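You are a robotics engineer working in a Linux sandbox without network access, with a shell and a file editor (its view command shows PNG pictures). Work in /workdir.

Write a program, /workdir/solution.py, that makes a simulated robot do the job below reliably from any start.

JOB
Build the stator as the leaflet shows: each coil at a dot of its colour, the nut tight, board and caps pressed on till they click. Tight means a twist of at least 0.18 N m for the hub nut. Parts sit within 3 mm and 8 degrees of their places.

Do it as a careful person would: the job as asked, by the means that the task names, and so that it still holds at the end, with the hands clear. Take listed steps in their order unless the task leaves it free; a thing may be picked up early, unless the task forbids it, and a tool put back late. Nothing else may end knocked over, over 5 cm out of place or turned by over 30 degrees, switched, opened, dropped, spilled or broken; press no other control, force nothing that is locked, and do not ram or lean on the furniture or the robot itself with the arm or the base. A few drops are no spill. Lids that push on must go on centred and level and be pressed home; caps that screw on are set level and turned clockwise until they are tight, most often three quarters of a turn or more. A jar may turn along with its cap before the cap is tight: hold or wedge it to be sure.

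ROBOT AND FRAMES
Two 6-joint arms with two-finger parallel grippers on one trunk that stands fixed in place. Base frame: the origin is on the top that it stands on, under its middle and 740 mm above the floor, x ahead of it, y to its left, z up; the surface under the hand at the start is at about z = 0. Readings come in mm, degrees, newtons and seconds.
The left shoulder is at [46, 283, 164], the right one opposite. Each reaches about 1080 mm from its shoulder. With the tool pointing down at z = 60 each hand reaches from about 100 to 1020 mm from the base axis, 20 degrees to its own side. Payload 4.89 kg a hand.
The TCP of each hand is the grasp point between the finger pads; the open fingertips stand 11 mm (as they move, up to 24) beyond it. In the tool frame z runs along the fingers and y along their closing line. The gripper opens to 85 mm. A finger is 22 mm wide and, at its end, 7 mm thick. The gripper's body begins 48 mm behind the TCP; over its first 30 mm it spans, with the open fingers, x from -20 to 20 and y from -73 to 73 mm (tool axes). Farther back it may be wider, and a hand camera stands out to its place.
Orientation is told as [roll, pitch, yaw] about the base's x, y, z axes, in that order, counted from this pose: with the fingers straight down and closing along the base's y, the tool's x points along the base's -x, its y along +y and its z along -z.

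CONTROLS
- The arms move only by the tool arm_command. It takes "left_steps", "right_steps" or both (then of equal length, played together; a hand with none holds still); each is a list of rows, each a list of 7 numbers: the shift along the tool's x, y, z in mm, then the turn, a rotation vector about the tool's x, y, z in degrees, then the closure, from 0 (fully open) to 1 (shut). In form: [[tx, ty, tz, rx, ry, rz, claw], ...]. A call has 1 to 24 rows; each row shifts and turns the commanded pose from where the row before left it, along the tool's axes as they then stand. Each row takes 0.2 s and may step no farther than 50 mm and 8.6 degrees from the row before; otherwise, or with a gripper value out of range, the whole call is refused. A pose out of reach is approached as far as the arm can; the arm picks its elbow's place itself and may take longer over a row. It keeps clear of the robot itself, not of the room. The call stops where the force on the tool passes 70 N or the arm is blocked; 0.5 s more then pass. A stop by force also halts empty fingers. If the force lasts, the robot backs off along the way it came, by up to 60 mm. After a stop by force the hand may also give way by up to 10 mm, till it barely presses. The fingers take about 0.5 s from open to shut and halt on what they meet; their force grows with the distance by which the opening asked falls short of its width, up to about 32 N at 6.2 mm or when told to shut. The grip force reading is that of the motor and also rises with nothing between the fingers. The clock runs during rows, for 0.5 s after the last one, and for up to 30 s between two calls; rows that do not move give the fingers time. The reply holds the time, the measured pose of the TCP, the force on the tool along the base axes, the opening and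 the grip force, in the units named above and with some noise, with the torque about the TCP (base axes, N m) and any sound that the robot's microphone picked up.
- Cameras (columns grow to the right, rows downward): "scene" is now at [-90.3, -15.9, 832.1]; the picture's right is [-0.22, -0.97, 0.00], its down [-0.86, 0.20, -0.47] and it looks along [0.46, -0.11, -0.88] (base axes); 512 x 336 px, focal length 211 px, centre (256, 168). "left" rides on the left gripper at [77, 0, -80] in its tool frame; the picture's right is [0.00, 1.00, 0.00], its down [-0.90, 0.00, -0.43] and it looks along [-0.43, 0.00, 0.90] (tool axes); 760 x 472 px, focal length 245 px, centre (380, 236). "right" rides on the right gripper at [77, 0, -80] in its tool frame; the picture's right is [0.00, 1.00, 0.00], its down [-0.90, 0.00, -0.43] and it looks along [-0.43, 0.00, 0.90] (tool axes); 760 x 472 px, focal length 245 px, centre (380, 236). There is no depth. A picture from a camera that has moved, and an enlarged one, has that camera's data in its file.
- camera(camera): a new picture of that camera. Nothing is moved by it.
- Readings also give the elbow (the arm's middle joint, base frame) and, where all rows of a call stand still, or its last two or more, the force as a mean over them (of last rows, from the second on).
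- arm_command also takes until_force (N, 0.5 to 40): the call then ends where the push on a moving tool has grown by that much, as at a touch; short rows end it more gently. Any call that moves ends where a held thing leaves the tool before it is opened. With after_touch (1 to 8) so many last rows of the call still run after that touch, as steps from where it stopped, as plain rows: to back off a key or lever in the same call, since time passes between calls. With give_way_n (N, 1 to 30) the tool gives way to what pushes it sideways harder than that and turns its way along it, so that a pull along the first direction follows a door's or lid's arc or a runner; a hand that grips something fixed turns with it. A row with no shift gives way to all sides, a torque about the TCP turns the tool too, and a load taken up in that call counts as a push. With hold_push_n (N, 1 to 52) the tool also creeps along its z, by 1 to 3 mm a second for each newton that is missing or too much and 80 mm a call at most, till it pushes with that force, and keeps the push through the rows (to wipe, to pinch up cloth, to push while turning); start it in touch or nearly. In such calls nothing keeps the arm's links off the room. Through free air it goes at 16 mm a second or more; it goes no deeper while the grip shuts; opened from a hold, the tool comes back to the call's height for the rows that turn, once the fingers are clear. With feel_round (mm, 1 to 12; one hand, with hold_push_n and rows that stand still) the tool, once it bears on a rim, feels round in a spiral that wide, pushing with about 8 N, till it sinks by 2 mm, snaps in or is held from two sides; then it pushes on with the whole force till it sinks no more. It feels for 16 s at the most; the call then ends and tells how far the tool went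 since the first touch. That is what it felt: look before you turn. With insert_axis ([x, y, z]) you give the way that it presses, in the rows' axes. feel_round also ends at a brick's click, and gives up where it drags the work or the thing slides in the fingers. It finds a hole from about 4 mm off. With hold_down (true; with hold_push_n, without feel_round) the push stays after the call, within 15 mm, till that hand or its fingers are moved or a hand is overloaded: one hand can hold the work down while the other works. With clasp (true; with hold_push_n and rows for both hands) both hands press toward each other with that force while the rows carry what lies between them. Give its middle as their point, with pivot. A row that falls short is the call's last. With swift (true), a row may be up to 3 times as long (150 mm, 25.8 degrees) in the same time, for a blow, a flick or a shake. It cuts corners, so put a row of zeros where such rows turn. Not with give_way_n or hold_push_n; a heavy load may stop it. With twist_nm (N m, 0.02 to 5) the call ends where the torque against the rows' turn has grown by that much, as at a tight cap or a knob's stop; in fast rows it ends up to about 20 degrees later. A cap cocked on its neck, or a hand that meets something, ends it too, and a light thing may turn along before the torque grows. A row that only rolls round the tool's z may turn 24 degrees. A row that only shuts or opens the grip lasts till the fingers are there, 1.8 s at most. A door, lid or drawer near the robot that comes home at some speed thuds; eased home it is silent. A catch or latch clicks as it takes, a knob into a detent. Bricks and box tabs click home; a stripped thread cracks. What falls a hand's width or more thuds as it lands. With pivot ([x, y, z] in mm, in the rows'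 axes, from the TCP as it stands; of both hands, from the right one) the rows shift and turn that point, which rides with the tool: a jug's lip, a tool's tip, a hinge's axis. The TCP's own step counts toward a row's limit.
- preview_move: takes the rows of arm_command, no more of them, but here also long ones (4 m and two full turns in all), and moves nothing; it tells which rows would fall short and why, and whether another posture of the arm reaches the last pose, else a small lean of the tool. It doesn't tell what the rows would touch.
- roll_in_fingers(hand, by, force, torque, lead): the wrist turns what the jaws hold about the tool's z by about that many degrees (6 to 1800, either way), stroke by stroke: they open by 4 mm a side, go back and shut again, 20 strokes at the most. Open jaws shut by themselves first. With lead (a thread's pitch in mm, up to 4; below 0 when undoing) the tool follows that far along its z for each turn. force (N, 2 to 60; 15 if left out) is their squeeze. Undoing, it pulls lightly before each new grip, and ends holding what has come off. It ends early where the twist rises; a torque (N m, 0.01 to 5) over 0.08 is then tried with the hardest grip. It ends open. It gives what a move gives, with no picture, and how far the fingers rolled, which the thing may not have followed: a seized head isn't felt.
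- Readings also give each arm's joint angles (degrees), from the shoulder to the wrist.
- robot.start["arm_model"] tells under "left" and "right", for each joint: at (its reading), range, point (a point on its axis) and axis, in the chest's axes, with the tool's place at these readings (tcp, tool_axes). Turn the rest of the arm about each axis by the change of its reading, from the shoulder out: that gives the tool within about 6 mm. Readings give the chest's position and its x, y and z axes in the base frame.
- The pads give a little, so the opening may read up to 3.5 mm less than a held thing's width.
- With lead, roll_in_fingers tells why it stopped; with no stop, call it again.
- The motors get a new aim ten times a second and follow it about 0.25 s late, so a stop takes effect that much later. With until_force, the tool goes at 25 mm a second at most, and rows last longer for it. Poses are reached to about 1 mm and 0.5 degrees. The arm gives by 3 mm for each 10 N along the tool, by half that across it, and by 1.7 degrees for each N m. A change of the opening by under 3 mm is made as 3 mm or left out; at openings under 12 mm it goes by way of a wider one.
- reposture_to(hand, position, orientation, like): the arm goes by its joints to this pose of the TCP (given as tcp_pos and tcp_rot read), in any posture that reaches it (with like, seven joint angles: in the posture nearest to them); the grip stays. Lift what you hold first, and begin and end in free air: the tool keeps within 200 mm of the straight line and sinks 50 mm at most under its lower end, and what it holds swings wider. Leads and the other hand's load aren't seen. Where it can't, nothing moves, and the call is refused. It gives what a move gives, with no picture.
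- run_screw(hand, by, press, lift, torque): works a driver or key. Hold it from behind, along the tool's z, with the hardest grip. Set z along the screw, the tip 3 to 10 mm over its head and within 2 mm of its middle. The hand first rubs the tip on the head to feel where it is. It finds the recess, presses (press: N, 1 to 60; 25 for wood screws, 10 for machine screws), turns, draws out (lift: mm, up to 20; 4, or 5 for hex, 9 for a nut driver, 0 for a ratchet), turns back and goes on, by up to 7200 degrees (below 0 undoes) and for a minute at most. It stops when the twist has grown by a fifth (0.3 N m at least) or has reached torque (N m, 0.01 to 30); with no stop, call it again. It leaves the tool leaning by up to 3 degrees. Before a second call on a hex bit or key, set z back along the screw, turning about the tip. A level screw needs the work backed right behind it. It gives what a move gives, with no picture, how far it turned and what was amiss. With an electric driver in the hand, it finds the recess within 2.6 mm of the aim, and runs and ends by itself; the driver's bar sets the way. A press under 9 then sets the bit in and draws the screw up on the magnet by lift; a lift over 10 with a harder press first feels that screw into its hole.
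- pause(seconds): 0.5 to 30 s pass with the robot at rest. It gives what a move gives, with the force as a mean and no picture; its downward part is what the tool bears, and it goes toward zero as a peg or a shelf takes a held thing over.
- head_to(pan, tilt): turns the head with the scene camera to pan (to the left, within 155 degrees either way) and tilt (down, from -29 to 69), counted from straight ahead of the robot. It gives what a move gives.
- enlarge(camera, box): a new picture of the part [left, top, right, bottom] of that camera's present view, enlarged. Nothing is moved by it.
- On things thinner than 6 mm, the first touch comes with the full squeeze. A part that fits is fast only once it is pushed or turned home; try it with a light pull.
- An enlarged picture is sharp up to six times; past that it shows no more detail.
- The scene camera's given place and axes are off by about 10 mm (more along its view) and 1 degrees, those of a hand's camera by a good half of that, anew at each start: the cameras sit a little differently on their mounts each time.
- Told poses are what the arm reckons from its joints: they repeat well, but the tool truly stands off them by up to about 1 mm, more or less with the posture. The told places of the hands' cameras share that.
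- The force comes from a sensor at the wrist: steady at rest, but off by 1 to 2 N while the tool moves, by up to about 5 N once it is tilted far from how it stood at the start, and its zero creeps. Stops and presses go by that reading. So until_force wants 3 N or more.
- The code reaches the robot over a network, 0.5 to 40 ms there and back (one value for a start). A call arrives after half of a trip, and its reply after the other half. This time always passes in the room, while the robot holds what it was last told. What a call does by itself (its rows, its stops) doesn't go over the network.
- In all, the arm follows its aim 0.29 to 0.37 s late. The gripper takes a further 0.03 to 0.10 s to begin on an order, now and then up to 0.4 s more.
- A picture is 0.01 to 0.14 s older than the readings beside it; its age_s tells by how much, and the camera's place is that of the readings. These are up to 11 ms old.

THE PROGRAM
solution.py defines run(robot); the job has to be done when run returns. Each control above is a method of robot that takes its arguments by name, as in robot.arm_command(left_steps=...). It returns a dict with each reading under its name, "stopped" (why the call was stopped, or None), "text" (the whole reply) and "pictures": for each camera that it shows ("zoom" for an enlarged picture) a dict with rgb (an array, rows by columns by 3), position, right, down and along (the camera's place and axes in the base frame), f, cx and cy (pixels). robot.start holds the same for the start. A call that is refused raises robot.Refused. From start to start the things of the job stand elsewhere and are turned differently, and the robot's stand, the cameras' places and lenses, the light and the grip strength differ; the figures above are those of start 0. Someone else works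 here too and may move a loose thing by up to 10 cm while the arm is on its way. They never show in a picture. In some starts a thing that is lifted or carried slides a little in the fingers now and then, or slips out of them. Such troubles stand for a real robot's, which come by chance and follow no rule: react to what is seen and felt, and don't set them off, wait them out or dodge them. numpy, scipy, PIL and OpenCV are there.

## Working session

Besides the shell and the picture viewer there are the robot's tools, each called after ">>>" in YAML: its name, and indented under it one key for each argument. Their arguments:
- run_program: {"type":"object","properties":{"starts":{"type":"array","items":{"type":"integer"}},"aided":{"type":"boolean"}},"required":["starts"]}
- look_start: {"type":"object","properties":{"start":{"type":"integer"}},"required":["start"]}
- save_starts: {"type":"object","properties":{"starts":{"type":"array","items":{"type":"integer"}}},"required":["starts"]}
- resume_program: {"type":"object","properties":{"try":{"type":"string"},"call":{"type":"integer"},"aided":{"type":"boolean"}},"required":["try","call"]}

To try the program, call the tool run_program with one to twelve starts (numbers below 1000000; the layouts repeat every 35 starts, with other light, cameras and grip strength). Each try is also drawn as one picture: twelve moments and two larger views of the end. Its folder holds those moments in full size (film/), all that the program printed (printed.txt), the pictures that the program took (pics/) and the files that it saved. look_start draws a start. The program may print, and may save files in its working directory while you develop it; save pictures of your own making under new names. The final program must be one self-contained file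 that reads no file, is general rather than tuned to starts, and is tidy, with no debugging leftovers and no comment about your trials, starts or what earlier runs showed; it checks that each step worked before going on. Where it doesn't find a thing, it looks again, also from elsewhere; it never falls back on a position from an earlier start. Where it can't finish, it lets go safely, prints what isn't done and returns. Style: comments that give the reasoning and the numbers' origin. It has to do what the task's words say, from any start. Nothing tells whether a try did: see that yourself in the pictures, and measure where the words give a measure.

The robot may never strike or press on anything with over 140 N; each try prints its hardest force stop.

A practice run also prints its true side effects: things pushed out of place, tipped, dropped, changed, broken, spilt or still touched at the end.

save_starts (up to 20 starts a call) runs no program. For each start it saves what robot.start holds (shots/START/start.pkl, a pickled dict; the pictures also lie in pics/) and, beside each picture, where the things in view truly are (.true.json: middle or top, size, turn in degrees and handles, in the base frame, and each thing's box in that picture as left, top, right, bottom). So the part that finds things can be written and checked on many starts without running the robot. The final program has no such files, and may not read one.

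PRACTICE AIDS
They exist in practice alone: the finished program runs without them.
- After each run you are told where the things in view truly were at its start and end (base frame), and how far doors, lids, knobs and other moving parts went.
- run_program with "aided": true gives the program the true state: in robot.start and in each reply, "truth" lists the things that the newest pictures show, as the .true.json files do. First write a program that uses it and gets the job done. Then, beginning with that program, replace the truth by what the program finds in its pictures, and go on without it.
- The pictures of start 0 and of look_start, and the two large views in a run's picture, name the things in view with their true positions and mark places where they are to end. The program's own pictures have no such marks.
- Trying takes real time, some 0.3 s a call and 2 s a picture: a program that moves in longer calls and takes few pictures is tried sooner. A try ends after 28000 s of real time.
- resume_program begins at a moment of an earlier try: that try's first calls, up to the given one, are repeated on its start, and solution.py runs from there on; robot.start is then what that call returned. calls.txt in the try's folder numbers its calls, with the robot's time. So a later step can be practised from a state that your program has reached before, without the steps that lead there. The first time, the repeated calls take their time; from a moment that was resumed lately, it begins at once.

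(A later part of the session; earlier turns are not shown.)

```bash
cd /workdir && wc -l src/*.py && cat src/10_head.py src/15_log.py src/20_shapes.py src/25_kinds.py
```

```text
   109 src/10_head.py
     4 src/15_log.py
   172 src/20_shapes.py
   178 src/25_kinds.py
   240 src/30_view.py
   131 src/35_fixtures.py
    80 src/37_parts.py
   143 src/40_body.py
   157 src/50_room.py
   152 src/60_arm.py
   235 src/70_workplace.py
   417 src/80_builder.py
  2018 total
"""Builds the segmented stator of the leaflet.

Order of work, as on the leaflet: four yellow, four green and four blue coils, the terminal plate,
the spacer, the nut, the hall board and the three caps.

Every part goes through the same loop: find it, look at it again from just above, grip it, see how
it sits in the fingers, line it up with its seat in the same picture, push it home by feel, let go
and check it by eye. A part that lies on its side, or that no hand can take with the grip it needs
for assembly, is first stood upright on a free spot of the bench.

Units are mm, degrees, newtons and seconds. Poses are 4 x 4 matrices, in the base frame unless
said otherwise. The sizes of the parts were triangulated from close pictures of them.
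"""
import copy
import functools
import itertools
from dataclasses import dataclass, replace

import cv2
import numpy as np
from scipy import ndimage
from scipy.optimize import least_squares
from scipy.sparse import csgraph
from scipy.spatial import ConvexHull
from scipy.spatial.transform import Rotation

X, Y, Z = np.eye(3)


class Trouble(Exception):
    """A step did not work. The message says what was seen or felt."""


class Lost(Trouble):
    """A part is not where it was thought to be; place tells where to look for it."""

    def __init__(self, message, place):
        super().__init__(message)
        self.place = place


class Doubt(Lost):
    """What was taken for a part may be none, or may lie otherwise."""

    def __init__(self, message, part):
        super().__init__(message, part.pose[:3, 3])
        self.part = part


# ---------------------------------------------------------------------------------------------
# Poses
# ---------------------------------------------------------------------------------------------

def make_pose(axes, place=(0, 0, 0)):
    pose = np.eye(4)
    pose[:3, :3] = axes
    pose[:3, 3] = place
    return pose


def shift(place):
    return make_pose(np.eye(3), place)


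def turn(vector):
    """The turn by a rotation vector in degrees."""
    return make_pose(Rotation.from_rotvec(vector, degrees=True).as_matrix())


def nudge(six):
    """A shift (first three numbers) and a turn (last three) as one pose."""
    return shift(six[:3]) @ turn(six[3:])


def inverse(pose):
    return make_pose(pose[:3, :3].T, -pose[:3, :3].T @ pose[:3, 3])


def apply(pose, points):
    return np.asarray(points, float) @ pose[:3, :3].T + pose[:3, 3]


def difference(start, end):
    """The six numbers that nudge start onto end, in start's own axes."""
    step = inverse(start) @ end
    return np.r_[step[:3, 3], Rotation.from_matrix(step[:3, :3]).as_rotvec(degrees=True)]


def apart(start, end):
    """The distance and the angle between two poses."""
    six = difference(start, end)
    return np.linalg.norm(six[:3]), np.linalg.norm(six[3:])


def unit(vectors):
    return vectors / (np.linalg.norm(vectors, axis=-1, keepdims=True) + 1e-12)


def polar(radius, angle, z=0.0):
    return np.array([radius * np.cos(np.radians(angle)), radius * np.sin(np.radians(angle)), z])


def heading(vector):
    return np.degrees(np.arctan2(vector[1], vector[0]))


DOWN = make_pose(np.diag([-1.0, 1.0, -1.0]))    # the tool at roll = pitch = yaw = 0


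def log(*a, **k):
    pass


# ---------------------------------------------------------------------------------------------
# Shapes: each thing is a few convex pieces of one colour each
# ---------------------------------------------------------------------------------------------

def box(x, y, z, bevel=0.0):
    """The corners of a box, given by its ranges; bevel breaks its edges."""
    low, high = np.transpose([x, y, z]).astype(float)
    insets = (1 - np.eye(3)) * bevel
    return np.array([corner for inset in insets
                     for corner in itertools.product(*zip(low + inset, high - inset))])


def lathe(profile, at=(0, 0), sides=24):
    """The corners of a round body about an upright axis; profile lists (radius, height)."""
    return np.array([polar(radius, angle, z) + [*at, 0] for radius, z in profile
                     for angle in np.arange(sides) * 360 / sides])


def spot(radius, z, at=(0, 0)):
    """A round mark or hole, drawn as a film on a level face."""
    return lathe([(radius, z - 0.05), (radius, z + 0.05)], at)


def upright_prism(outline, z):
    """A prism whose outline lists (x, y) for one side and is mirrored to the other."""
    return np.array([(x, side * y, h) for x, y in outline for side in (1, -1) for h in z])


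class Shape:
    """Convex pieces, with points along their edges for matching against pictures."""

    def __init__(self, pieces):
        self.colours = [colour for colour, _ in pieces]
        self.pieces = [corners for _, corners in pieces]
        self.corners = np.vstack(self.pieces)
        self.planes = []
        samples = []
        for number, corners in enumerate(self.pieces):
            hull = ConvexHull(corners)
            self.planes.append(np.unique(hull.equations.round(5), axis=0))
            for face, neighbours in enumerate(hull.neighbors):
                for opposite, other in enumerate(neighbours):
                    normals = hull.equations[[face, other], :3]
                    a, b = corners[np.delete(hull.simplices[face], opposite)]
                    length = np.linalg.norm(b - a)
                    if other < face or normals[0] @ normals[1] > 0.9999 or length < 0.3:
                        continue
                    count = int(np.ceil(length / 1.5))
                    samples += [(*(a + (b - a) * (k + 0.5) / count), *unit(b - a),
                                 *normals.ravel(), number) for k in range(count)]
        samples = np.array(samples)
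        self.points, self.tangents = samples[:, 0:3], samples[:, 3:6]
        self.normals = samples[:, 6:12].reshape(-1, 2, 3)
        self.radius = np.linalg.norm(self.corners, axis=1).max()

    def cast(self, pose, origin, targets):
        """For the rays from origin to targets: the first piece hit (-1 for none), and how far
        along the ray (1 is at the target)."""
        back = inverse(pose)
        origin = apply(back, origin)
        rays = (apply(back, targets) - origin).astype(np.float32)
        first, depth = np.full(len(rays), -1), np.full(len(rays), np.inf)
        near = np.flatnonzero(origin @ origin - (unit(rays) @ origin) ** 2 < self.radius ** 2)
        for number, planes in enumerate(self.planes if len(near) else []):
            slope = planes[:, :3].astype(np.float32) @ rays[near].T + np.float32(1e-9)
            reach = -(planes[:, :3] @ origin + planes[:, 3]).astype(np.float32)[:, None] / slope
            enter = np.where(slope < 0, reach, 0).max(0)
            hit = (enter < np.where(slope > 0, reach, np.inf).min(0)) & (enter < depth[near])
            first[near[hit]], depth[near[hit]] = number, enter[hit]
        return first, depth


def fingertip(opening):
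    """How far the fingertips stand beyond the TCP, found by touching the bench."""
    return float(np.interp(opening, [0, 22, 40, 60, 85], [24.4, 24.3, 22.8, 19.2, 11.0]))


def finger_boxes(opening):
    """The ranges of pad, backing and knuckle of the finger on the tool's +y side."""
    tip, face = fingertip(opening), opening / 2
    return [((-11, 11), (face, face + 7), (tip - 42, tip)),
            ((-10, 10), (face + 7, face + 13.5), (tip - 42, tip - 8)),
            ((-17, 17), (face, face + 27), (tip - 75, tip - 42))]


def finger_shape(opening):
    """The fingers as they hide things from the hand's own camera, a little oversize."""
    return Shape([("hand", box(np.add(x, [-1, 1]), np.add(y, [0, 1]), np.add(z, [-20, 0.7]))
                   * [1, side, 1]) for x, y, z in finger_boxes(opening) for side in (1, -1)])


def winding(x_ends, proud):
    """A stretch of a coil's winding: a rounded rectangle that grows toward the shoe."""
    corners = []
    for x in x_ends:
        radius, end = (np.interp(x, [-6.9, 11], sizes) + proud for sizes in ([7.2, 9.3], [21.6, 22.7]))
        for angle, y, z in itertools.product(range(0, 91, 15), (1, -1), (1, -1)):
            across, up, _ = polar(radius, angle) + [4.1, end - radius, 0]
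            corners.append((x, y * across, z * up))
    return np.array(corners)


def coil_shape(colour):
    """x runs from the dovetail to the pole shoe, z along the dovetail."""
    shoe = [(13.1, 18.1)] + [(17.6 - y * y / 158, y) for y in np.linspace(0, 18.1, 5)]
    return Shape([(colour, box((-9.0, -6.9), (-12.3, 12.3), (-23.9, 23.9), 0.5)),
                  (colour, box((11.0, 13.1), (-14.9, 14.9), (-23.9, 23.9), 0.5)),
                  ("copper", winding((-6.9, 11.0), 0.0)),
                  (colour, winding((-1.0, 5.1), 0.2)),
                  ("iron", upright_prism([(-18, 6.5), (-9, 3.5)], (-12, 12))),
                  ("iron", upright_prism(shoe, (-12, 12)))])


DOTS = ["yellow", "yellow", "green", "green", "blue", "blue"] * 2     # from the key, anticlockwise
DOT_PLACES = np.array([polar(36.5, 30 * number, 73) for number in range(12)])
KEY_PLACE = np.array([9.0, 0, 87])
DOT_RING = Shape([(colour, spot(4.7, 73, at[:2])) for colour, at in zip(DOTS, DOT_PLACES)])

# The hub on its fixture. x runs toward the key; the origin is on the bench.
HUB = Shape([("blue", box((-90, 90), (-90, 90), (0, 13))),
             ("dark", lathe([(77, 13), (77, 36)])),
             ("pale", lathe([(50, 49), (50, 73)])),
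             ("steel", lathe([(7.4, 73), (7.4, 112)], sides=12))]
            + [("steel", lathe([(7, 13), (7, 19)], (x, y), 6)) for x in (-79, 79) for y in (-79, 79)])

TRAY_FLOOR = 4
TRAY = Shape([("tray", box((-115, 115), (-80, 80), (0, TRAY_FLOOR)))]
             + [("tray", box((-115, 115), (66, 80), (0, 18)) * [1, side, 1]) for side in (1, -1)]
             + [("tray", box((101, 115), (-80, 80), (0, 18)) * [side, 1, 1]) for side in (1, -1)])

# The leaflet's stand is a tent; the origin is at its lower front edge, and it leans back along x.
# It is drawn as a stair, 6 mm oversize. The bench's back rail runs a little behind it.
LEAFLET_HALF, LEAFLET_TOP, RAIL = 210, np.array([149.0, 0, 265]), 235
LEAFLET = Shape([("paper", box((LEAFLET_TOP[0] * step / 30 - 6, 200 - 1.5 * step), (-216, 216),
                               (0, LEAFLET_TOP[2] * (step + 1) / 30))) for step in range(30)])

# The foot of the camera mast, in the base frame.
MAST_FOOT = Shape([("mast", lathe([(56, 0), (56, 45)])), ("mast", box((-125, 62), (-23, 23), (0, 113)))])

STUDS = {"yellow": polar(36, -55), "green": polar(36, 0), "blue": polar(36, 55)}    # on the plate
PINS = np.array([(-31.0, 20, 0), (-31.0, -20, 0)])

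# x runs toward the keyway; the origin is in the middle of the underside.
PLATE = Shape([("dark", lathe([(50, 0), (50, 2.8)], sides=48)), ("dark", lathe([(14, 2.8), (14, 13.9)])),
               ("hole", spot(8.1, 13.9)), ("pale", spot(1.2, 14, (12.4, 0)))]
              + [(colour, spot(9, 3, at[:2])) for colour, at in STUDS.items()]
              + [("stud", lathe([(2.4, 3), (2.4, 11.9), (1.8, 12.6)], at[:2], 12)) for at in STUDS.values()]
              + [("pale", lathe([(2.1, 2.8), (2.1, 7.5), (1.4, 8.2)], at[:2], 12)) for at in PINS])

SPACER = Shape([("brass", lathe([(10.8, -6), (11.5, -5.3), (11.5, 5.3), (10.8, 6)]))]
               + [(colour, spot(radius, side * z)) for side in (1, -1)
                  for colour, radius, z in (("brass", 10.8, 6), ("hole", 9, 6.05))])

# Two of its flats face along y.
NUT = Shape([("pale", lathe([(12.7, -4.7), (12.7, 4.7)], sides=6)),
             ("pale", lathe([(10.1, -5.5), (11, -4.7), (11, 4.7), (10.1, 5.5)]))]
            + [(colour, spot(radius, side * z)) for side in (1, -1)
               for colour, radius, z in (("pale", 10.1, 5.5), ("hole", 8.1, 5.55))])

# The sensors are on the -x side; the origin is on the underside, between the holes.
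BOARD = Shape([("green", box((-10, 10), (-27, 27), (0, 1.55))),
               ("pale", box((-4, 8), (-10, 10), (1.55, 14.6), 0.9)),
               ("dark", box((-1.5, 5.5), (-8, 8), (14.55, 14.7)))]
              + [("hole", spot(2.5, 1.55, (0, y))) for y in PINS[:, 1]]
              + [("dark", box((-8.7, -6.8), (y - 1.9, y + 1.9), (1.55, 6.4))) for y in (-12, 0, 12)])


def cap_shape(colour):
    """The closed, chamfered end is up."""
    return Shape([(colour, lathe([(6.5, -10.5), (6.5, 9.05), (5.1, 10.5)])), ("hole", spot(2.9, -10.5))])


# ---------------------------------------------------------------------------------------------
# The kinds of parts: how they look, lie, are gripped and go in
# ---------------------------------------------------------------------------------------------

def spins(step, extent=360):
    return [turn(Z * angle) for angle in range(0, extent, step)]


SQUARE = np.array(list(itertools.product((-1, 1), (-1, 1), [0])))
FACE = np.array(list(itertools.product(np.linspace(-1, 1, 9), [0], np.linspace(-1, 1, 9))))


@dataclass(eq=False)
class Grip:
    """A way to pinch a part. The frame's origin lies between the two faces, its y runs across
    them, and its z is up when the part is put down again."""
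    frame: np.ndarray
    width: float
    face: tuple                         # half the size of a face, along the frame's x and z
    bite: float                         # how far below the origin the fingertips may go
    assembles: bool = True              # whether the part can be put in its seat with this grip

    @property
    def gape(self):
        return self.width + 13          # wide enough to go round a part that is 6 mm off

    @property
    def release(self):
        return self.width + 8           # the gripper ignores much smaller changes

    @property
    def rights(self):
        """Whether the part stands upright once it is put down."""
        return abs(self.frame[2, 2]) > 0.9

    def tool(self, lean, aside, up, floor):
        """The tool's pose in the part's frame when it leans so far about the closing line and
        takes the part so far off centre, and the share of the faces that the pads then cover. The
        fingertips keep above a floor, given by its upward direction and level in the part's frame."""
        axes = self.frame @ turn(Y * lean) @ DOWN
        limits = [(up, floor), (self.frame[:3, 2], self.frame[:3, 2] @ self.frame[:3, 3] - self.bite)]
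        tips = apply(axes, SQUARE * [11, self.gape / 2 + 7, 0] + aside * X)
        depth = min(((tips @ way).min() - level) / -(axes[:3, 2] @ way) for way, level in limits)
        face = apply(inverse(axes) @ self.frame, FACE * [self.face[0], 0, self.face[1]])
        cover = np.mean((np.abs(face[:, 0] - aside) < 11) & (face[:, 2] < depth))
        return axes @ shift([aside, 0, depth - fingertip(self.width)]), cover


def grips(symmetries, frame, *sizes, **more):
    """The same grip under each of a part's symmetries, and with the hand either way round."""
    return [Grip(symmetry @ frame @ flip, *sizes, **more) for symmetry in symmetries for flip in spins(180)]


@dataclass(eq=False)
class Kind:
    name: str
    shape: Shape
    marks: dict             # the colours that tell it, each with the least area (mm2) ever in sight
    downs: list             # the directions that may point down when it rests, the upright one first
    grips: list
    likenesses: list        # turns after which it looks and fits the same

    def gap(self, pose, other):
        """The distance and the angle between two poses of the part, its symmetries left aside."""
        return min((apart(pose @ likeness, other) for likeness in self.likenesses), key=lambda gap: gap[1])

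    def standing(self, axes):
        """Its pose with these axes on a floor at the origin."""
        return make_pose(axes[:3, :3], -Z * (self.shape.corners @ axes[2, :3]).min())

    def rests(self):
        """For each way to rest, its different poses on a floor at the origin, 10 degrees apart."""
        ways = []
        for down in unit(np.array(self.downs, float)):
            axis = np.cross(down, -Z)
            angle = np.degrees(np.arctan2(np.linalg.norm(axis), -down[2]))
            rest = self.standing(turn(unit(axis + 1e-9 * Y) * angle))
            poses = [rest]
            for spin in spins(10)[1:]:
                if self.gap(spin @ rest, rest)[1] < 8:
                    break
                poses.append(spin @ rest)
            ways.append(poses)
        return ways


AS_IS = [np.eye(4)]
ENDS = [np.eye(4), turn(X * 180)]       # either end up
COLOURS = ["yellow", "green", "blue"]


def either_end(turns):
    return [spin @ end for spin in turns for end in ENDS]


def by_the_ends(length, face, bite):
    """Grips along the axis of a round part that lies on its side."""
    return grips(spins(90), turn(X * 90), length, (face, face), bite, assembles=False)


# A coil is taken by the end of its two flanges. The fingertips stay 2.5 mm above the dovetail,
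# whose end is level with the top of the hub once the coil is home. One that has fallen over is
# taken by the edges of the shoe, by its two ends, or between shoe and dovetail.
COIL_GRIPS = (grips(ENDS, shift([2.05, 0, 19]) @ turn(Z * 90), 22.1, (11, 4.5), 4.5)
              + grips(ENDS, shift(X * 14), 36.2, (1, 12), 12, assembles=False)
              + grips([shift(X * 2) @ turn(Z * angle) for angle in (15.7, 164.3, 90, -90)], turn(X * 90),
                      47.8, (10, 10), 10, assembles=False)
              + grips(ENDS, turn(X * 90) @ turn(Z * 90), 35.6, (10, 5), 5, assembles=False))
COILS = {colour: Kind(f"{colour} coil", coil_shape(colour), {colour: 60, "copper": 60},
                      [-Z, (-0.27, 0.96, 0), X, -X, (-0.8, 0, -0.6)], COIL_GRIPS, ENDS)
         for colour in COLOURS}

# On its stud a cap is held by its upper half, so that the fingers stay above the coils. One that
# stands on its head is first laid on its side.
CAP_GRIPS = (grips(spins(15, 180), shift(Z * 5), 13, (0, 4), 4.5)
             + grips(spins(15, 180), np.eye(4), 13, (0, 9), 9, assembles=False)
             + grips(spins(30), turn(Y * 90), 13, (9, 0), 5, assembles=False) + by_the_ends(21, 4, 5))
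CAPS = {colour: Kind(f"{colour} cap", cap_shape(colour), {colour: 60}, [-Z, X, Z], CAP_GRIPS, spins(15))
        for colour in COLOURS}

TERMINAL_PLATE = Kind("terminal plate", PLATE, {"dark": 3000, "yellow": 60, "green": 40, "blue": 60}, [-Z],
                      grips(spins(15, 180), shift(Z * 9.5), 28, (0, 4), 4.5), AS_IS)
BRASS_SPACER = Kind("spacer", SPACER, {"brass": 50}, [-Z, X],
                    grips(either_end(spins(15, 180)), np.eye(4), 23, (0, 5), 4) + by_the_ends(12, 9, 9),
                    either_end(spins(15)))
HUB_NUT = Kind("nut", NUT, {"pale": 70}, [-Z, Y],
               grips(either_end(spins(60, 180)), np.eye(4), 22, (6, 4.5), 3.5) + by_the_ends(11, 9, 9),
               either_end(spins(60)))

# The board is taken by its connector, above the sensors; by its ends only to turn it over.
BOARD_GRIPS = (grips(AS_IS, shift([2, 0, 11]), 20, (5, 3), 3.5)
               + grips(AS_IS, shift([2, 0, 11]) @ turn(Z * 90), 12, (9, 3), 3, assembles=False)
               + grips(AS_IS, turn(Y * 90), 54, (1, 10), 8, assembles=False))
HALL_BOARD = Kind("hall board", BOARD, {"pale": 50, "dark": 30}, [-Z, (0.99, 0, 0.16), (-0.92, 0, 0.39), Z],
                  BOARD_GRIPS, AS_IS)

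BY_SIZE = [[TERMINAL_PLATE], list(COILS.values()), [HALL_BOARD, HUB_NUT, BRASS_SPACER, *CAPS.values()]]


@dataclass(eq=False)
class Part:
    kind: Kind
    pose: np.ndarray

    @property
    def thing(self):
        return self.kind.shape, self.pose


@dataclass(eq=False)
class Hold:
    """A part in the fingers; pose is in the tool's frame."""
    kind: Kind
    grip: Grip
    pose: np.ndarray


@dataclass(eq=False)
class Seat:
    """Where a part is to end, on the hub or on the plate."""
    name: str
    kind: Kind
    place: np.ndarray
    on_plate: bool = False
    catch: float = 0.0                  # how far above its seat it is stopped by its snap or thread


SEATS = [Seat(f"{colour} coil at dot {number + 1}", COILS[colour], turn(Z * 30 * number) @ shift([62, 0, 61]))
         for colour in COLOURS for number in range(12) if DOTS[number] == colour]
SEATS += [Seat("terminal plate", TERMINAL_PLATE, shift(Z * 73)),
          Seat("spacer", BRASS_SPACER, shift(Z * 20), on_plate=True),
          Seat("nut", HUB_NUT, shift(Z * 31.5), on_plate=True, catch=12),
          Seat("hall board", HALL_BOARD, shift([-31, 0, 3]), on_plate=True, catch=2)]
SEATS += [Seat(f"{colour} cap", CAPS[colour], shift(STUDS[colour] + Z * 13.5), on_plate=True, catch=4)
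          for colour in reversed(COLOURS)]
```

```bash
cd /workdir && cat src/30_view.py src/35_fixtures.py
```

```text
# ---------------------------------------------------------------------------------------------
# Pictures
# ---------------------------------------------------------------------------------------------

# Colours are told apart by log(green / red) and log(green / blue), which shade does not change.
BENCH_TINT = np.array([0.47, 0.25])     # the bench mat, averaged over many lights and cameras


def tints(rgb):
    logs = np.log(rgb + 6.0)            # the 6 keeps grain in black areas from looking coloured
    return logs[..., 1] - logs[..., 0], logs[..., 1] - logs[..., 2]


def bench_pixels(rgb):
    over_red, over_blue = tints(rgb)
    return ((over_red > 0.25) & (over_red < 0.75) & (over_blue > 0.1) & (over_blue < 0.45)
            & (rgb[..., 1] > 60))


def white_balance(rgb):
    """The channel gains that give the bench, seen in a wide picture, its usual colour."""
    rgb = cv2.blur(rgb.astype(np.float32), (3, 3))
    mat = bench_pixels(rgb)
    if mat.mean() < 0.03:
        return np.ones(3, np.float32)
    red, blue = np.exp([np.median(tint[mat]) for tint in tints(rgb)] - BENCH_TINT)
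    return np.array([red, 1, blue], np.float32)


def colour_maps(rgb, bench_level):
    """For each colour, how surely (0 to 1) each pixel has it."""
    def above(values, limit, width=0.1):
        return np.clip((values - limit) / width + 0.5, 0, 1)

    a, b = tints(rgb)
    light = rgb[..., 1] / bench_level
    grey = 1 - above(np.hypot(a - 0.03, 1.3 * b), 0.25)
    yellowish = above(b, -2.5 * a, 0.2)
    green = above(b, 0.4, 0.08) * above(a, 0.22)
    # Metals shine: their highlights are nearly white, and brass mirrors the bench as dark green.
    return {"yellow": above(b, 0.55) * yellowish * (1 - above(a, 0.22)),
            "brass": np.maximum(above(b, 0.28) * above(a, -0.6) * (1 - above(a, 0.22)), green),
            "copper": above(b, 0.08 - 0.3 * a) * (1 - yellowish) * (1 - above(a, -0.12)),
            "green": green,
            "blue": (1 - above(b, -0.28)) * above(a, 0.05),
            "pale": grey * above(light, 0.7, 0.2),
            "dark": grey * (1 - above(light, 0.7, 0.2)),
            "bench": (above(a, 0.18) * (1 - above(a, 0.75)) * above(b, 0.08)
                      * (1 - above(b, 0.42, 0.08)))}


def told_camera(picture):
    """The camera's pose as told: x to the picture's right, y down it, z along the view."""
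    axes = np.column_stack([picture["right"], picture["down"], picture["along"]])
    return make_pose(Rotation.from_matrix(axes).as_matrix(), picture["position"])


class View:
    """A picture and the camera that took it, which is off its told pose by error. blockers lists
    the things, as (shape, pose), that may hide what is sought."""

    def __init__(self, picture, gains, error=np.eye(4), blockers=()):
        raw = picture["rgb"].astype(np.float32)
        self.rgb = cv2.GaussianBlur(raw, (0, 0), 0.7) * gains
        self.told = told_camera(picture)
        self.camera = self.told @ error
        self.blockers = list(blockers)
        self.unmasked = np.ones(np.floor_divide(raw.shape[:2], 4) + 1, bool)    # in blocks of 4 px
        self.focal = picture["f"]
        self.centre = np.array([picture["cx"], picture["cy"]]) - 0.5    # pixel 0 spans 0 to 1
        # Each picture has its own exposure; the bench is the measure of light and dark.
        mat = bench_pixels(self.rgb)
        self.bench_level = np.median(self.rgb[mat, 1]) if mat.mean() > 0.05 else 150.0

    @property
    def eye(self):
        return self.camera[:3, 3]

    def pixels(self, points):
        local = apply(inverse(self.camera), points)
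        return self.centre + self.focal * local[..., :2] / np.maximum(local[..., 2:], 1e-3)

    def on_level(self, pixels, z):
        """Where the rays through these pixels meet the level plane at height z."""
        flat = (np.asarray(pixels, float) - self.centre) / self.focal
        rays = np.concatenate([flat, np.ones_like(flat[..., :1])], -1) @ self.camera[:3, :3].T
        return self.eye + rays * (z - self.eye[2]) / rays[..., 2:]

    def shows(self, points):
        """Whether each point is in the picture and not behind a thing known to be in the way."""
        flat = points.reshape(-1, 3)
        pixels = self.pixels(flat)
        seen = ((pixels > 1) & (pixels < np.subtract(self.rgb.shape[1::-1], 2))).all(1)
        seen[seen] = self.unmasked[tuple((pixels[seen, ::-1] // 4).astype(int).T)]
        short = flat + 3 * unit(self.eye - flat)        # what a point lies on does not hide it
        for shape, pose in self.blockers:
            seen[seen] = shape.cast(pose, self.eye, short[seen])[1] > 1
        return seen.reshape(points.shape[:-1])

    def behind(self, things):
        """The same picture with more things in the way."""
        view = copy.copy(self)
        view.blockers = self.blockers + list(things)
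        return view

    def without(self, things=(), capsules=()):
        """The same picture with all left out that shows these things or (ends, radius) capsules."""
        blocks = np.indices(self.unmasked.shape)[::-1].reshape(2, -1).T
        ends = self.on_level(blocks * 4 + 2, 0)
        rays = np.stack([ends * 0 + self.eye, ends], 1)
        hit = np.zeros(len(ends), bool)
        for shape, pose in things:
            hit |= shape.cast(pose, self.eye, ends)[0] >= 0
        for axis, radius in capsules:
            hit |= segment_gaps(rays, axis) < radius
        view = copy.copy(self)
        view.unmasked = self.unmasked & ~ndimage.binary_dilation(hit.reshape(self.unmasked.shape))
        return view

    def colours_at(self, pixels):
        return cv2.remap(self.rgb, pixels.astype(np.float32), None, cv2.INTER_LINEAR,
                         borderMode=cv2.BORDER_REPLICATE)

    def flatten(self, frame, half, cell):
        """The picture redrawn on the x-y plane of a frame, out to half from its origin: the
        cells' places, their colour maps, and which of them the picture shows."""
        steps = np.arange(-int(half / cell), int(half / cell) + 1) * cell
        places = apply(frame, np.stack(np.meshgrid(steps, steps, [0], indexing="ij"), -1)[:, :, 0])
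        seen = self.shows(places)
        maps = colour_maps(self.colours_at(self.pixels(places)), self.bench_level)
        return places, {name: (sure * seen).astype(np.float32) for name, sure in maps.items()}, seen


def match_colours(view, shape, colours, guesses, reach, frame=None):
    """Slides each guessed pose over the x-y plane of a frame (level if none is given), by up to
    reach, to where the shape's colours best cover those of the picture. Gives (overlap, pose),
    the best first; the overlap is the shared area over the joint area, from 0 to 1."""
    middle = np.mean([apply(guess, shape.corners).mean(0) for guess in guesses], axis=0)
    frame = shift(middle) @ make_pose(np.eye(3) if frame is None else frame[:3, :3])
    cell = max(0.6, shape.radius / 35)
    halo = 2 * int(4 / cell) + 1                        # no such colour is expected 4 mm around
    inner = int((1.15 * shape.radius + 6) / cell)
    slide = int(np.ceil(reach / cell))
    places, maps, seen = view.flatten(frame, (inner + slide + 0.5) * cell, cell)
    window = places[slide:-slide, slide:-slide]
    seen = seen.astype(np.float32)
    coloured = np.minimum(sum(maps[colour] for colour in colours), 1)

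    def cover(image, mask):
        return cv2.matchTemplate(image, mask.astype(np.float32), cv2.TM_CCORR)

    found = []
    for guess in guesses:
        piece = shape.cast(guess, view.eye, window.reshape(-1, 3))[0].reshape(window.shape[:2])
        drawn = np.array(shape.colours + [""])[piece]
        expected = np.isin(drawn, colours)
        around = cv2.dilate((piece >= 0).astype(np.uint8), np.ones((halo, halo), np.uint8))
        shared = sum(cover(maps[colour], drawn == colour) for colour in colours)
        # What is hidden counts a little, so that a sliver at the picture's edge cannot win.
        joint = (cover(0.9 * seen + 0.1, expected) + cover(coloured, (around > 0) & (drawn != "hole"))
                 - shared)
        overlap = shared / (joint + 1)
        best = np.unravel_index(overlap.argmax(), overlap.shape)
        offset = frame[:3, :2] @ (np.array(best) - slide) * cell
        found.append((float(overlap[best]), shift(offset) @ guess))
    return sorted(found, key=lambda entry: -entry[0])


def visible_edges(view, shape, pose):
    """Which of the shape's edge points are outlines or sharp creases that the picture shows."""
    sight = apply(inverse(pose), view.eye) - shape.points
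    facing = np.einsum("nkj,nj->nk", shape.normals, sight) > 0
    sharp = (shape.normals[:, 0] * shape.normals[:, 1]).sum(1) < 0.5
    chosen = np.flatnonzero((facing[:, 0] != facing[:, 1]) | (facing.all(1) & sharp))
    points = apply(pose, shape.points[chosen])
    hidden = (1 - shape.cast(pose, view.eye, points)[1]) * np.linalg.norm(sight[chosen], axis=1)
    return chosen[(hidden < 0.25) & view.shows(points)]


def nearest_edges(view, shape, pose, chosen, reach):
    """Looks across each edge point, up to reach mm to either side, for the picture's edge.
    Gives the pixel found, the direction across, the pixels per mm and whether there was one."""
    points = apply(pose, shape.points[chosen])
    pixels = view.pixels(points)
    along = unit(view.pixels(points + 0.1 * shape.tangents[chosen] @ pose[:3, :3].T) - pixels)
    across = along[:, ::-1] * [1, -1]
    scale = np.median(view.focal / apply(inverse(view.camera), points)[:, 2])
    span = max(reach * scale, 2.0)
    steps = np.arange(-np.ceil(span) - 2, np.ceil(span) + 2.1, 0.5)
    lines = pixels[:, None] + steps[:, None] * across[:, None]
    # The root evens out light and shade; three lines side by side even out the grain.
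    profile = np.sqrt(sum(view.colours_at(lines + k * along[:, None]) for k in (-1.5, 0, 1.5)) / 3)
    slope = np.linalg.norm(profile[:, 4:] - profile[:, :-4], axis=2)
    left, here, right = slope[:, :-2], slope[:, 1:-1], slope[:, 2:]
    steps = steps[3:-3]
    merit = np.where((here >= left) & (here > right), here, 0) * np.exp(-(steps / span) ** 2)
    rows, best = np.arange(len(points)), merit.argmax(1)
    left, here, right = left[rows, best], here[rows, best], right[rows, best]
    offset = steps[best] + 0.25 * (right - left) / np.maximum(2 * here - left - right, 1e-6)
    found = (merit[rows, best] > 0) & (here > 0.45)     # grain alone stays under this
    return pixels + offset[:, None] * across, across, scale, found


def fit_edges(views, shape, pose, slack, axes=np.eye(4), widest=1.6):
    """Refines a pose till the shape's edges lie on those of the pictures, which are sought up to
    widest mm away. slack tells how far the pose may be off along and about the given axes (mm and
    degrees). Gives the pose and the share of the shape's edges that the pictures confirm."""
    centre = make_pose(axes[:3, :3], pose[:3, 3])
    local = inverse(centre) @ pose
    six, share = np.zeros(6), 0.0
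    for reach in np.r_[np.geomspace(widest, 0.45, 6), 0.45]:
        now = centre @ nudge(six) @ local
        slopes, misses, fits = [], [], []
        for view in views:
            chosen = visible_edges(view, shape, now)
            if len(chosen) < 12:
                continue
            edge, across, scale, found = nearest_edges(view, shape, now, chosen, reach)

            def miss(change):
                points = apply(centre @ nudge(six + change) @ local, shape.points[chosen])
                return ((view.pixels(points) - edge) * across).sum(1) / scale

            base = miss(np.zeros(6))
            slopes.append(np.array([(miss(step) - base) / 0.01 for step in np.eye(6) * 0.01]).T[found])
            misses.append(base[found])
            fits.append(found & (np.abs(base) < max(0.25, 1.0 / scale)))
        if not fits:
            return pose, 0.0
        slopes, misses, share = np.vstack(slopes), np.concatenate(misses), np.concatenate(fits).mean()
        change, stiff = np.zeros(6), np.diag(1 / np.square(slack))
        for _ in range(4):
            # Neighbouring points share their errors, so each counts as good to 0.5 mm only.
            weight = 1 / 0.5 ** 2 / (1 + ((misses + slopes @ change) / (0.35 * reach)) ** 2) ** 2
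            change = -np.linalg.solve(slopes.T * weight @ slopes + stiff,
                                      slopes.T * weight @ misses + stiff @ six)
        six += change
    return centre @ nudge(six) @ local, float(share)


# ---------------------------------------------------------------------------------------------
# Finding the hub, the leaflet and the trays
# ---------------------------------------------------------------------------------------------

def guess_hub(view, around, reach):
    """The likeliest place of the hub in a wide picture, by its pale top, black disc and blue foot."""
    pose = shift([*around[:2], 0])
    for span in (reach, 40):            # the second round has the perspective right
        guesses = [shift(pose[:3, 3]) @ turn(Z * angle) for angle in (0, 22, 45, 67)]
        pose = match_colours(view, HUB, ["blue", "dark", "pale"], guesses, span)[0][1]
    return pose


def find_dots(view, guess, reach, angles):
    """The pose of the hub by its ring of dots, which leaves half a turn open; None if it is not
    there."""
    def best(guesses):
        return match_colours(view, DOT_RING, ["yellow", "green", "blue"], guesses, reach)[0]

    pose = best([guess @ turn(Z * angle) for angle in angles])[1]
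    # Till the camera is calibrated, the ring may seem up to 20 mm nearer or farther than it is.
    sight = unit(view.eye - apply(pose, 73 * Z))
    overlap, pose = max((best([shift(sight * step) @ pose]) for step in range(-24, 25, 8)),
                        key=lambda found: found[0])
    pose, share = fit_edges([view], DOT_RING, pose, [6, 6, 12, 3, 3, 3], widest=2.5)
    return pose if overlap > 0.25 and share > 0.6 else None


def calibrate(views, rings):
    """Finds how a hand's camera is off its told pose, from pictures taken while the hand turned
    over the hub, and the poses that the ring of dots seemed to have. Gives that error, the true
    pose of the hub and the mean miss in mm."""
    seen = [view.pixels(apply(ring, DOT_PLACES)) for view, ring in zip(views, rings)]
    level = shift([*rings[0][:2, 3], 0]) @ turn(Z * heading(rings[0][:3, 0]))
    # The camera is off by about 6 mm and 0.6 degrees; the fixture stands flat on the bench.
    slack = np.array([6, 6, 6, 0.6, 0.6, 0.6, 20, 20, 0.1, 0.1, 0.1, 5])

    def misses(unknowns):
        dots, rows = apply(level @ nudge(unknowns[6:]), DOT_PLACES), []
        for view, pixels in zip(views, seen):
            local = apply(inverse(view.told @ nudge(unknowns[:6])), dots)
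            rows.append(local[:, :2] - (pixels - view.centre) / view.focal * local[:, 2:])
        return np.ravel(rows)

    best = least_squares(lambda unknowns: np.r_[misses(unknowns) / 0.3, unknowns / slack],
                         np.zeros(12)).x
    hub = level @ nudge(best[6:])
    middle = apply(hub, DOT_PLACES).mean(0)
    return (nudge(best[:6]), shift([*middle[:2], 0]) @ turn(Z * heading(hub[:3, 0])),
            np.abs(misses(best)).mean())


def face_key(views, hub):
    """Turns the hub's pose by half a turn if the black key is on the other side of the shaft."""
    def lightness(pose):
        key = apply(pose, [KEY_PLACE])
        return np.median([view.colours_at(view.pixels(key)[None]).mean() / view.bench_level
                          for view in views if HUB.cast(pose, view.eye, key)[1][0] > 1] or [1.0])

    return min((hub, hub @ turn(Z * 180)), key=lightness)


def paper_and_bench(view):
    """Three images: 1 on the leaflet's paper, on the bench, and wherever the robot is not in the way."""
    maps = colour_maps(view.rgb, view.bench_level)
    rows, columns = np.indices(view.rgb.shape[:2])
    seen = view.without(view.blockers).unmasked[rows // 4, columns // 4].astype(np.float32)
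    return seen * cv2.morphologyEx(maps["pale"], cv2.MORPH_CLOSE, np.ones((5, 5))), seen * maps["bench"], seen


def find_leaflet(views, hub):
    """The leaflet's pose and a score up to 1: paper just inside its edges, bench just before it
    and beside it. It stands 150 to 350 mm behind the hub, whose key points to the bench's front."""
    def probes(inset):
        across = np.linspace(-1, 1, 13)[:, None] * (LEAFLET_HALF - inset) * Y
        up = np.linspace(0.1, 0.8, 8)[:, None] * LEAFLET_TOP
        paper = [across + unit(LEAFLET_TOP) * inset]
        paper += [up + side * (LEAFLET_HALF - inset) * Y for side in (1, -1)]
        beside = [up[:3] * X + side * (LEAFLET_HALF + inset) * Y for side in (1, -1)]
        return np.vstack(paper), np.vstack([across - inset * X] + beside)

    def scores(trials, inset):
        angles = np.radians(trials[:, 2:])
        total = np.zeros(len(trials))
        for kind, points in enumerate(probes(inset)):
            ahead, aside = points[:, 0] + trials[:, :1], points[:, 1] + trials[:, 1:2]
            world = np.stack([ahead * np.cos(angles) - aside * np.sin(angles),
                              ahead * np.sin(angles) + aside * np.cos(angles),
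                              points[:, 2] + 0 * ahead], -1) + hub[:3, 3]
            sums, counts = 0.0, 0.5
            for view, image in zip(views, images):
                pixels = view.pixels(world).astype(np.float32)
                sums += cv2.remap(image[kind], pixels, None, cv2.INTER_NEAREST)
                counts += cv2.remap(image[2], pixels, None, cv2.INTER_NEAREST)
            total += (sums / counts).mean(1) / 2
        return total

    images = [paper_and_bench(view) for view in views]
    trials = np.array(list(itertools.product(range(150, 351, 15), range(-160, 161, 20), range(140, 221, 4))))
    trials = trials + [0, 0, heading(hub[:3, 0])]
    best = trials[scores(trials, 16).argmax()]
    for inset, steps in ((8, (4, 5, 1.0)), (4, (1.5, 2, 0.4))):
        trials = best + np.array(list(itertools.product(range(-5, 6), repeat=3))) * steps
        best = trials[scores(trials, inset).argmax()]
    pose = shift(hub[:3, 3]) @ turn(Z * best[2]) @ shift([*best[:2], 0])
    return pose, scores(best[None], 8)[0]


def chart_bench(views, middle):
    """Places 4 mm apart, at half a tray's height, and for each 1 where the pictures show bench,
    -1 where they show something else and 0 where none shows it."""
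    total = count = 0
    for view in views:
        places, maps, seen = view.flatten(shift([*middle[:2], 9]), 800, 4)
        total, count = total + 2 * maps["bench"] - seen, count + seen
    return places, (total / np.maximum(count, 1)).astype(np.float32)


def find_trays(places, chart):
    """The poses of all tray-sized rectangles that are not bench and have bench around them."""
    offsets = places[:81, :81] - places[40, 40]
    scores = []
    for spin in spins(2, 180):
        beyond = (np.abs(apply(inverse(spin), offsets)[..., :2]) - TRAY.corners.max(0)[:2]).max(-1)
        stencil = np.sign(beyond) * (np.abs(beyond) < 20)
        scores.append(cv2.filter2D(chart, -1, stencil / np.abs(stencil).sum(), borderType=cv2.BORDER_CONSTANT))
    best, angles = np.max(scores, axis=0), 2 * np.argmax(scores, axis=0)
    peaks = (best > 0.5) & (best == cv2.dilate(best, disc(35)))
    return [shift([*place[:2], 0]) @ turn(Z * angle) for place, angle in zip(places[peaks], angles[peaks])]
```

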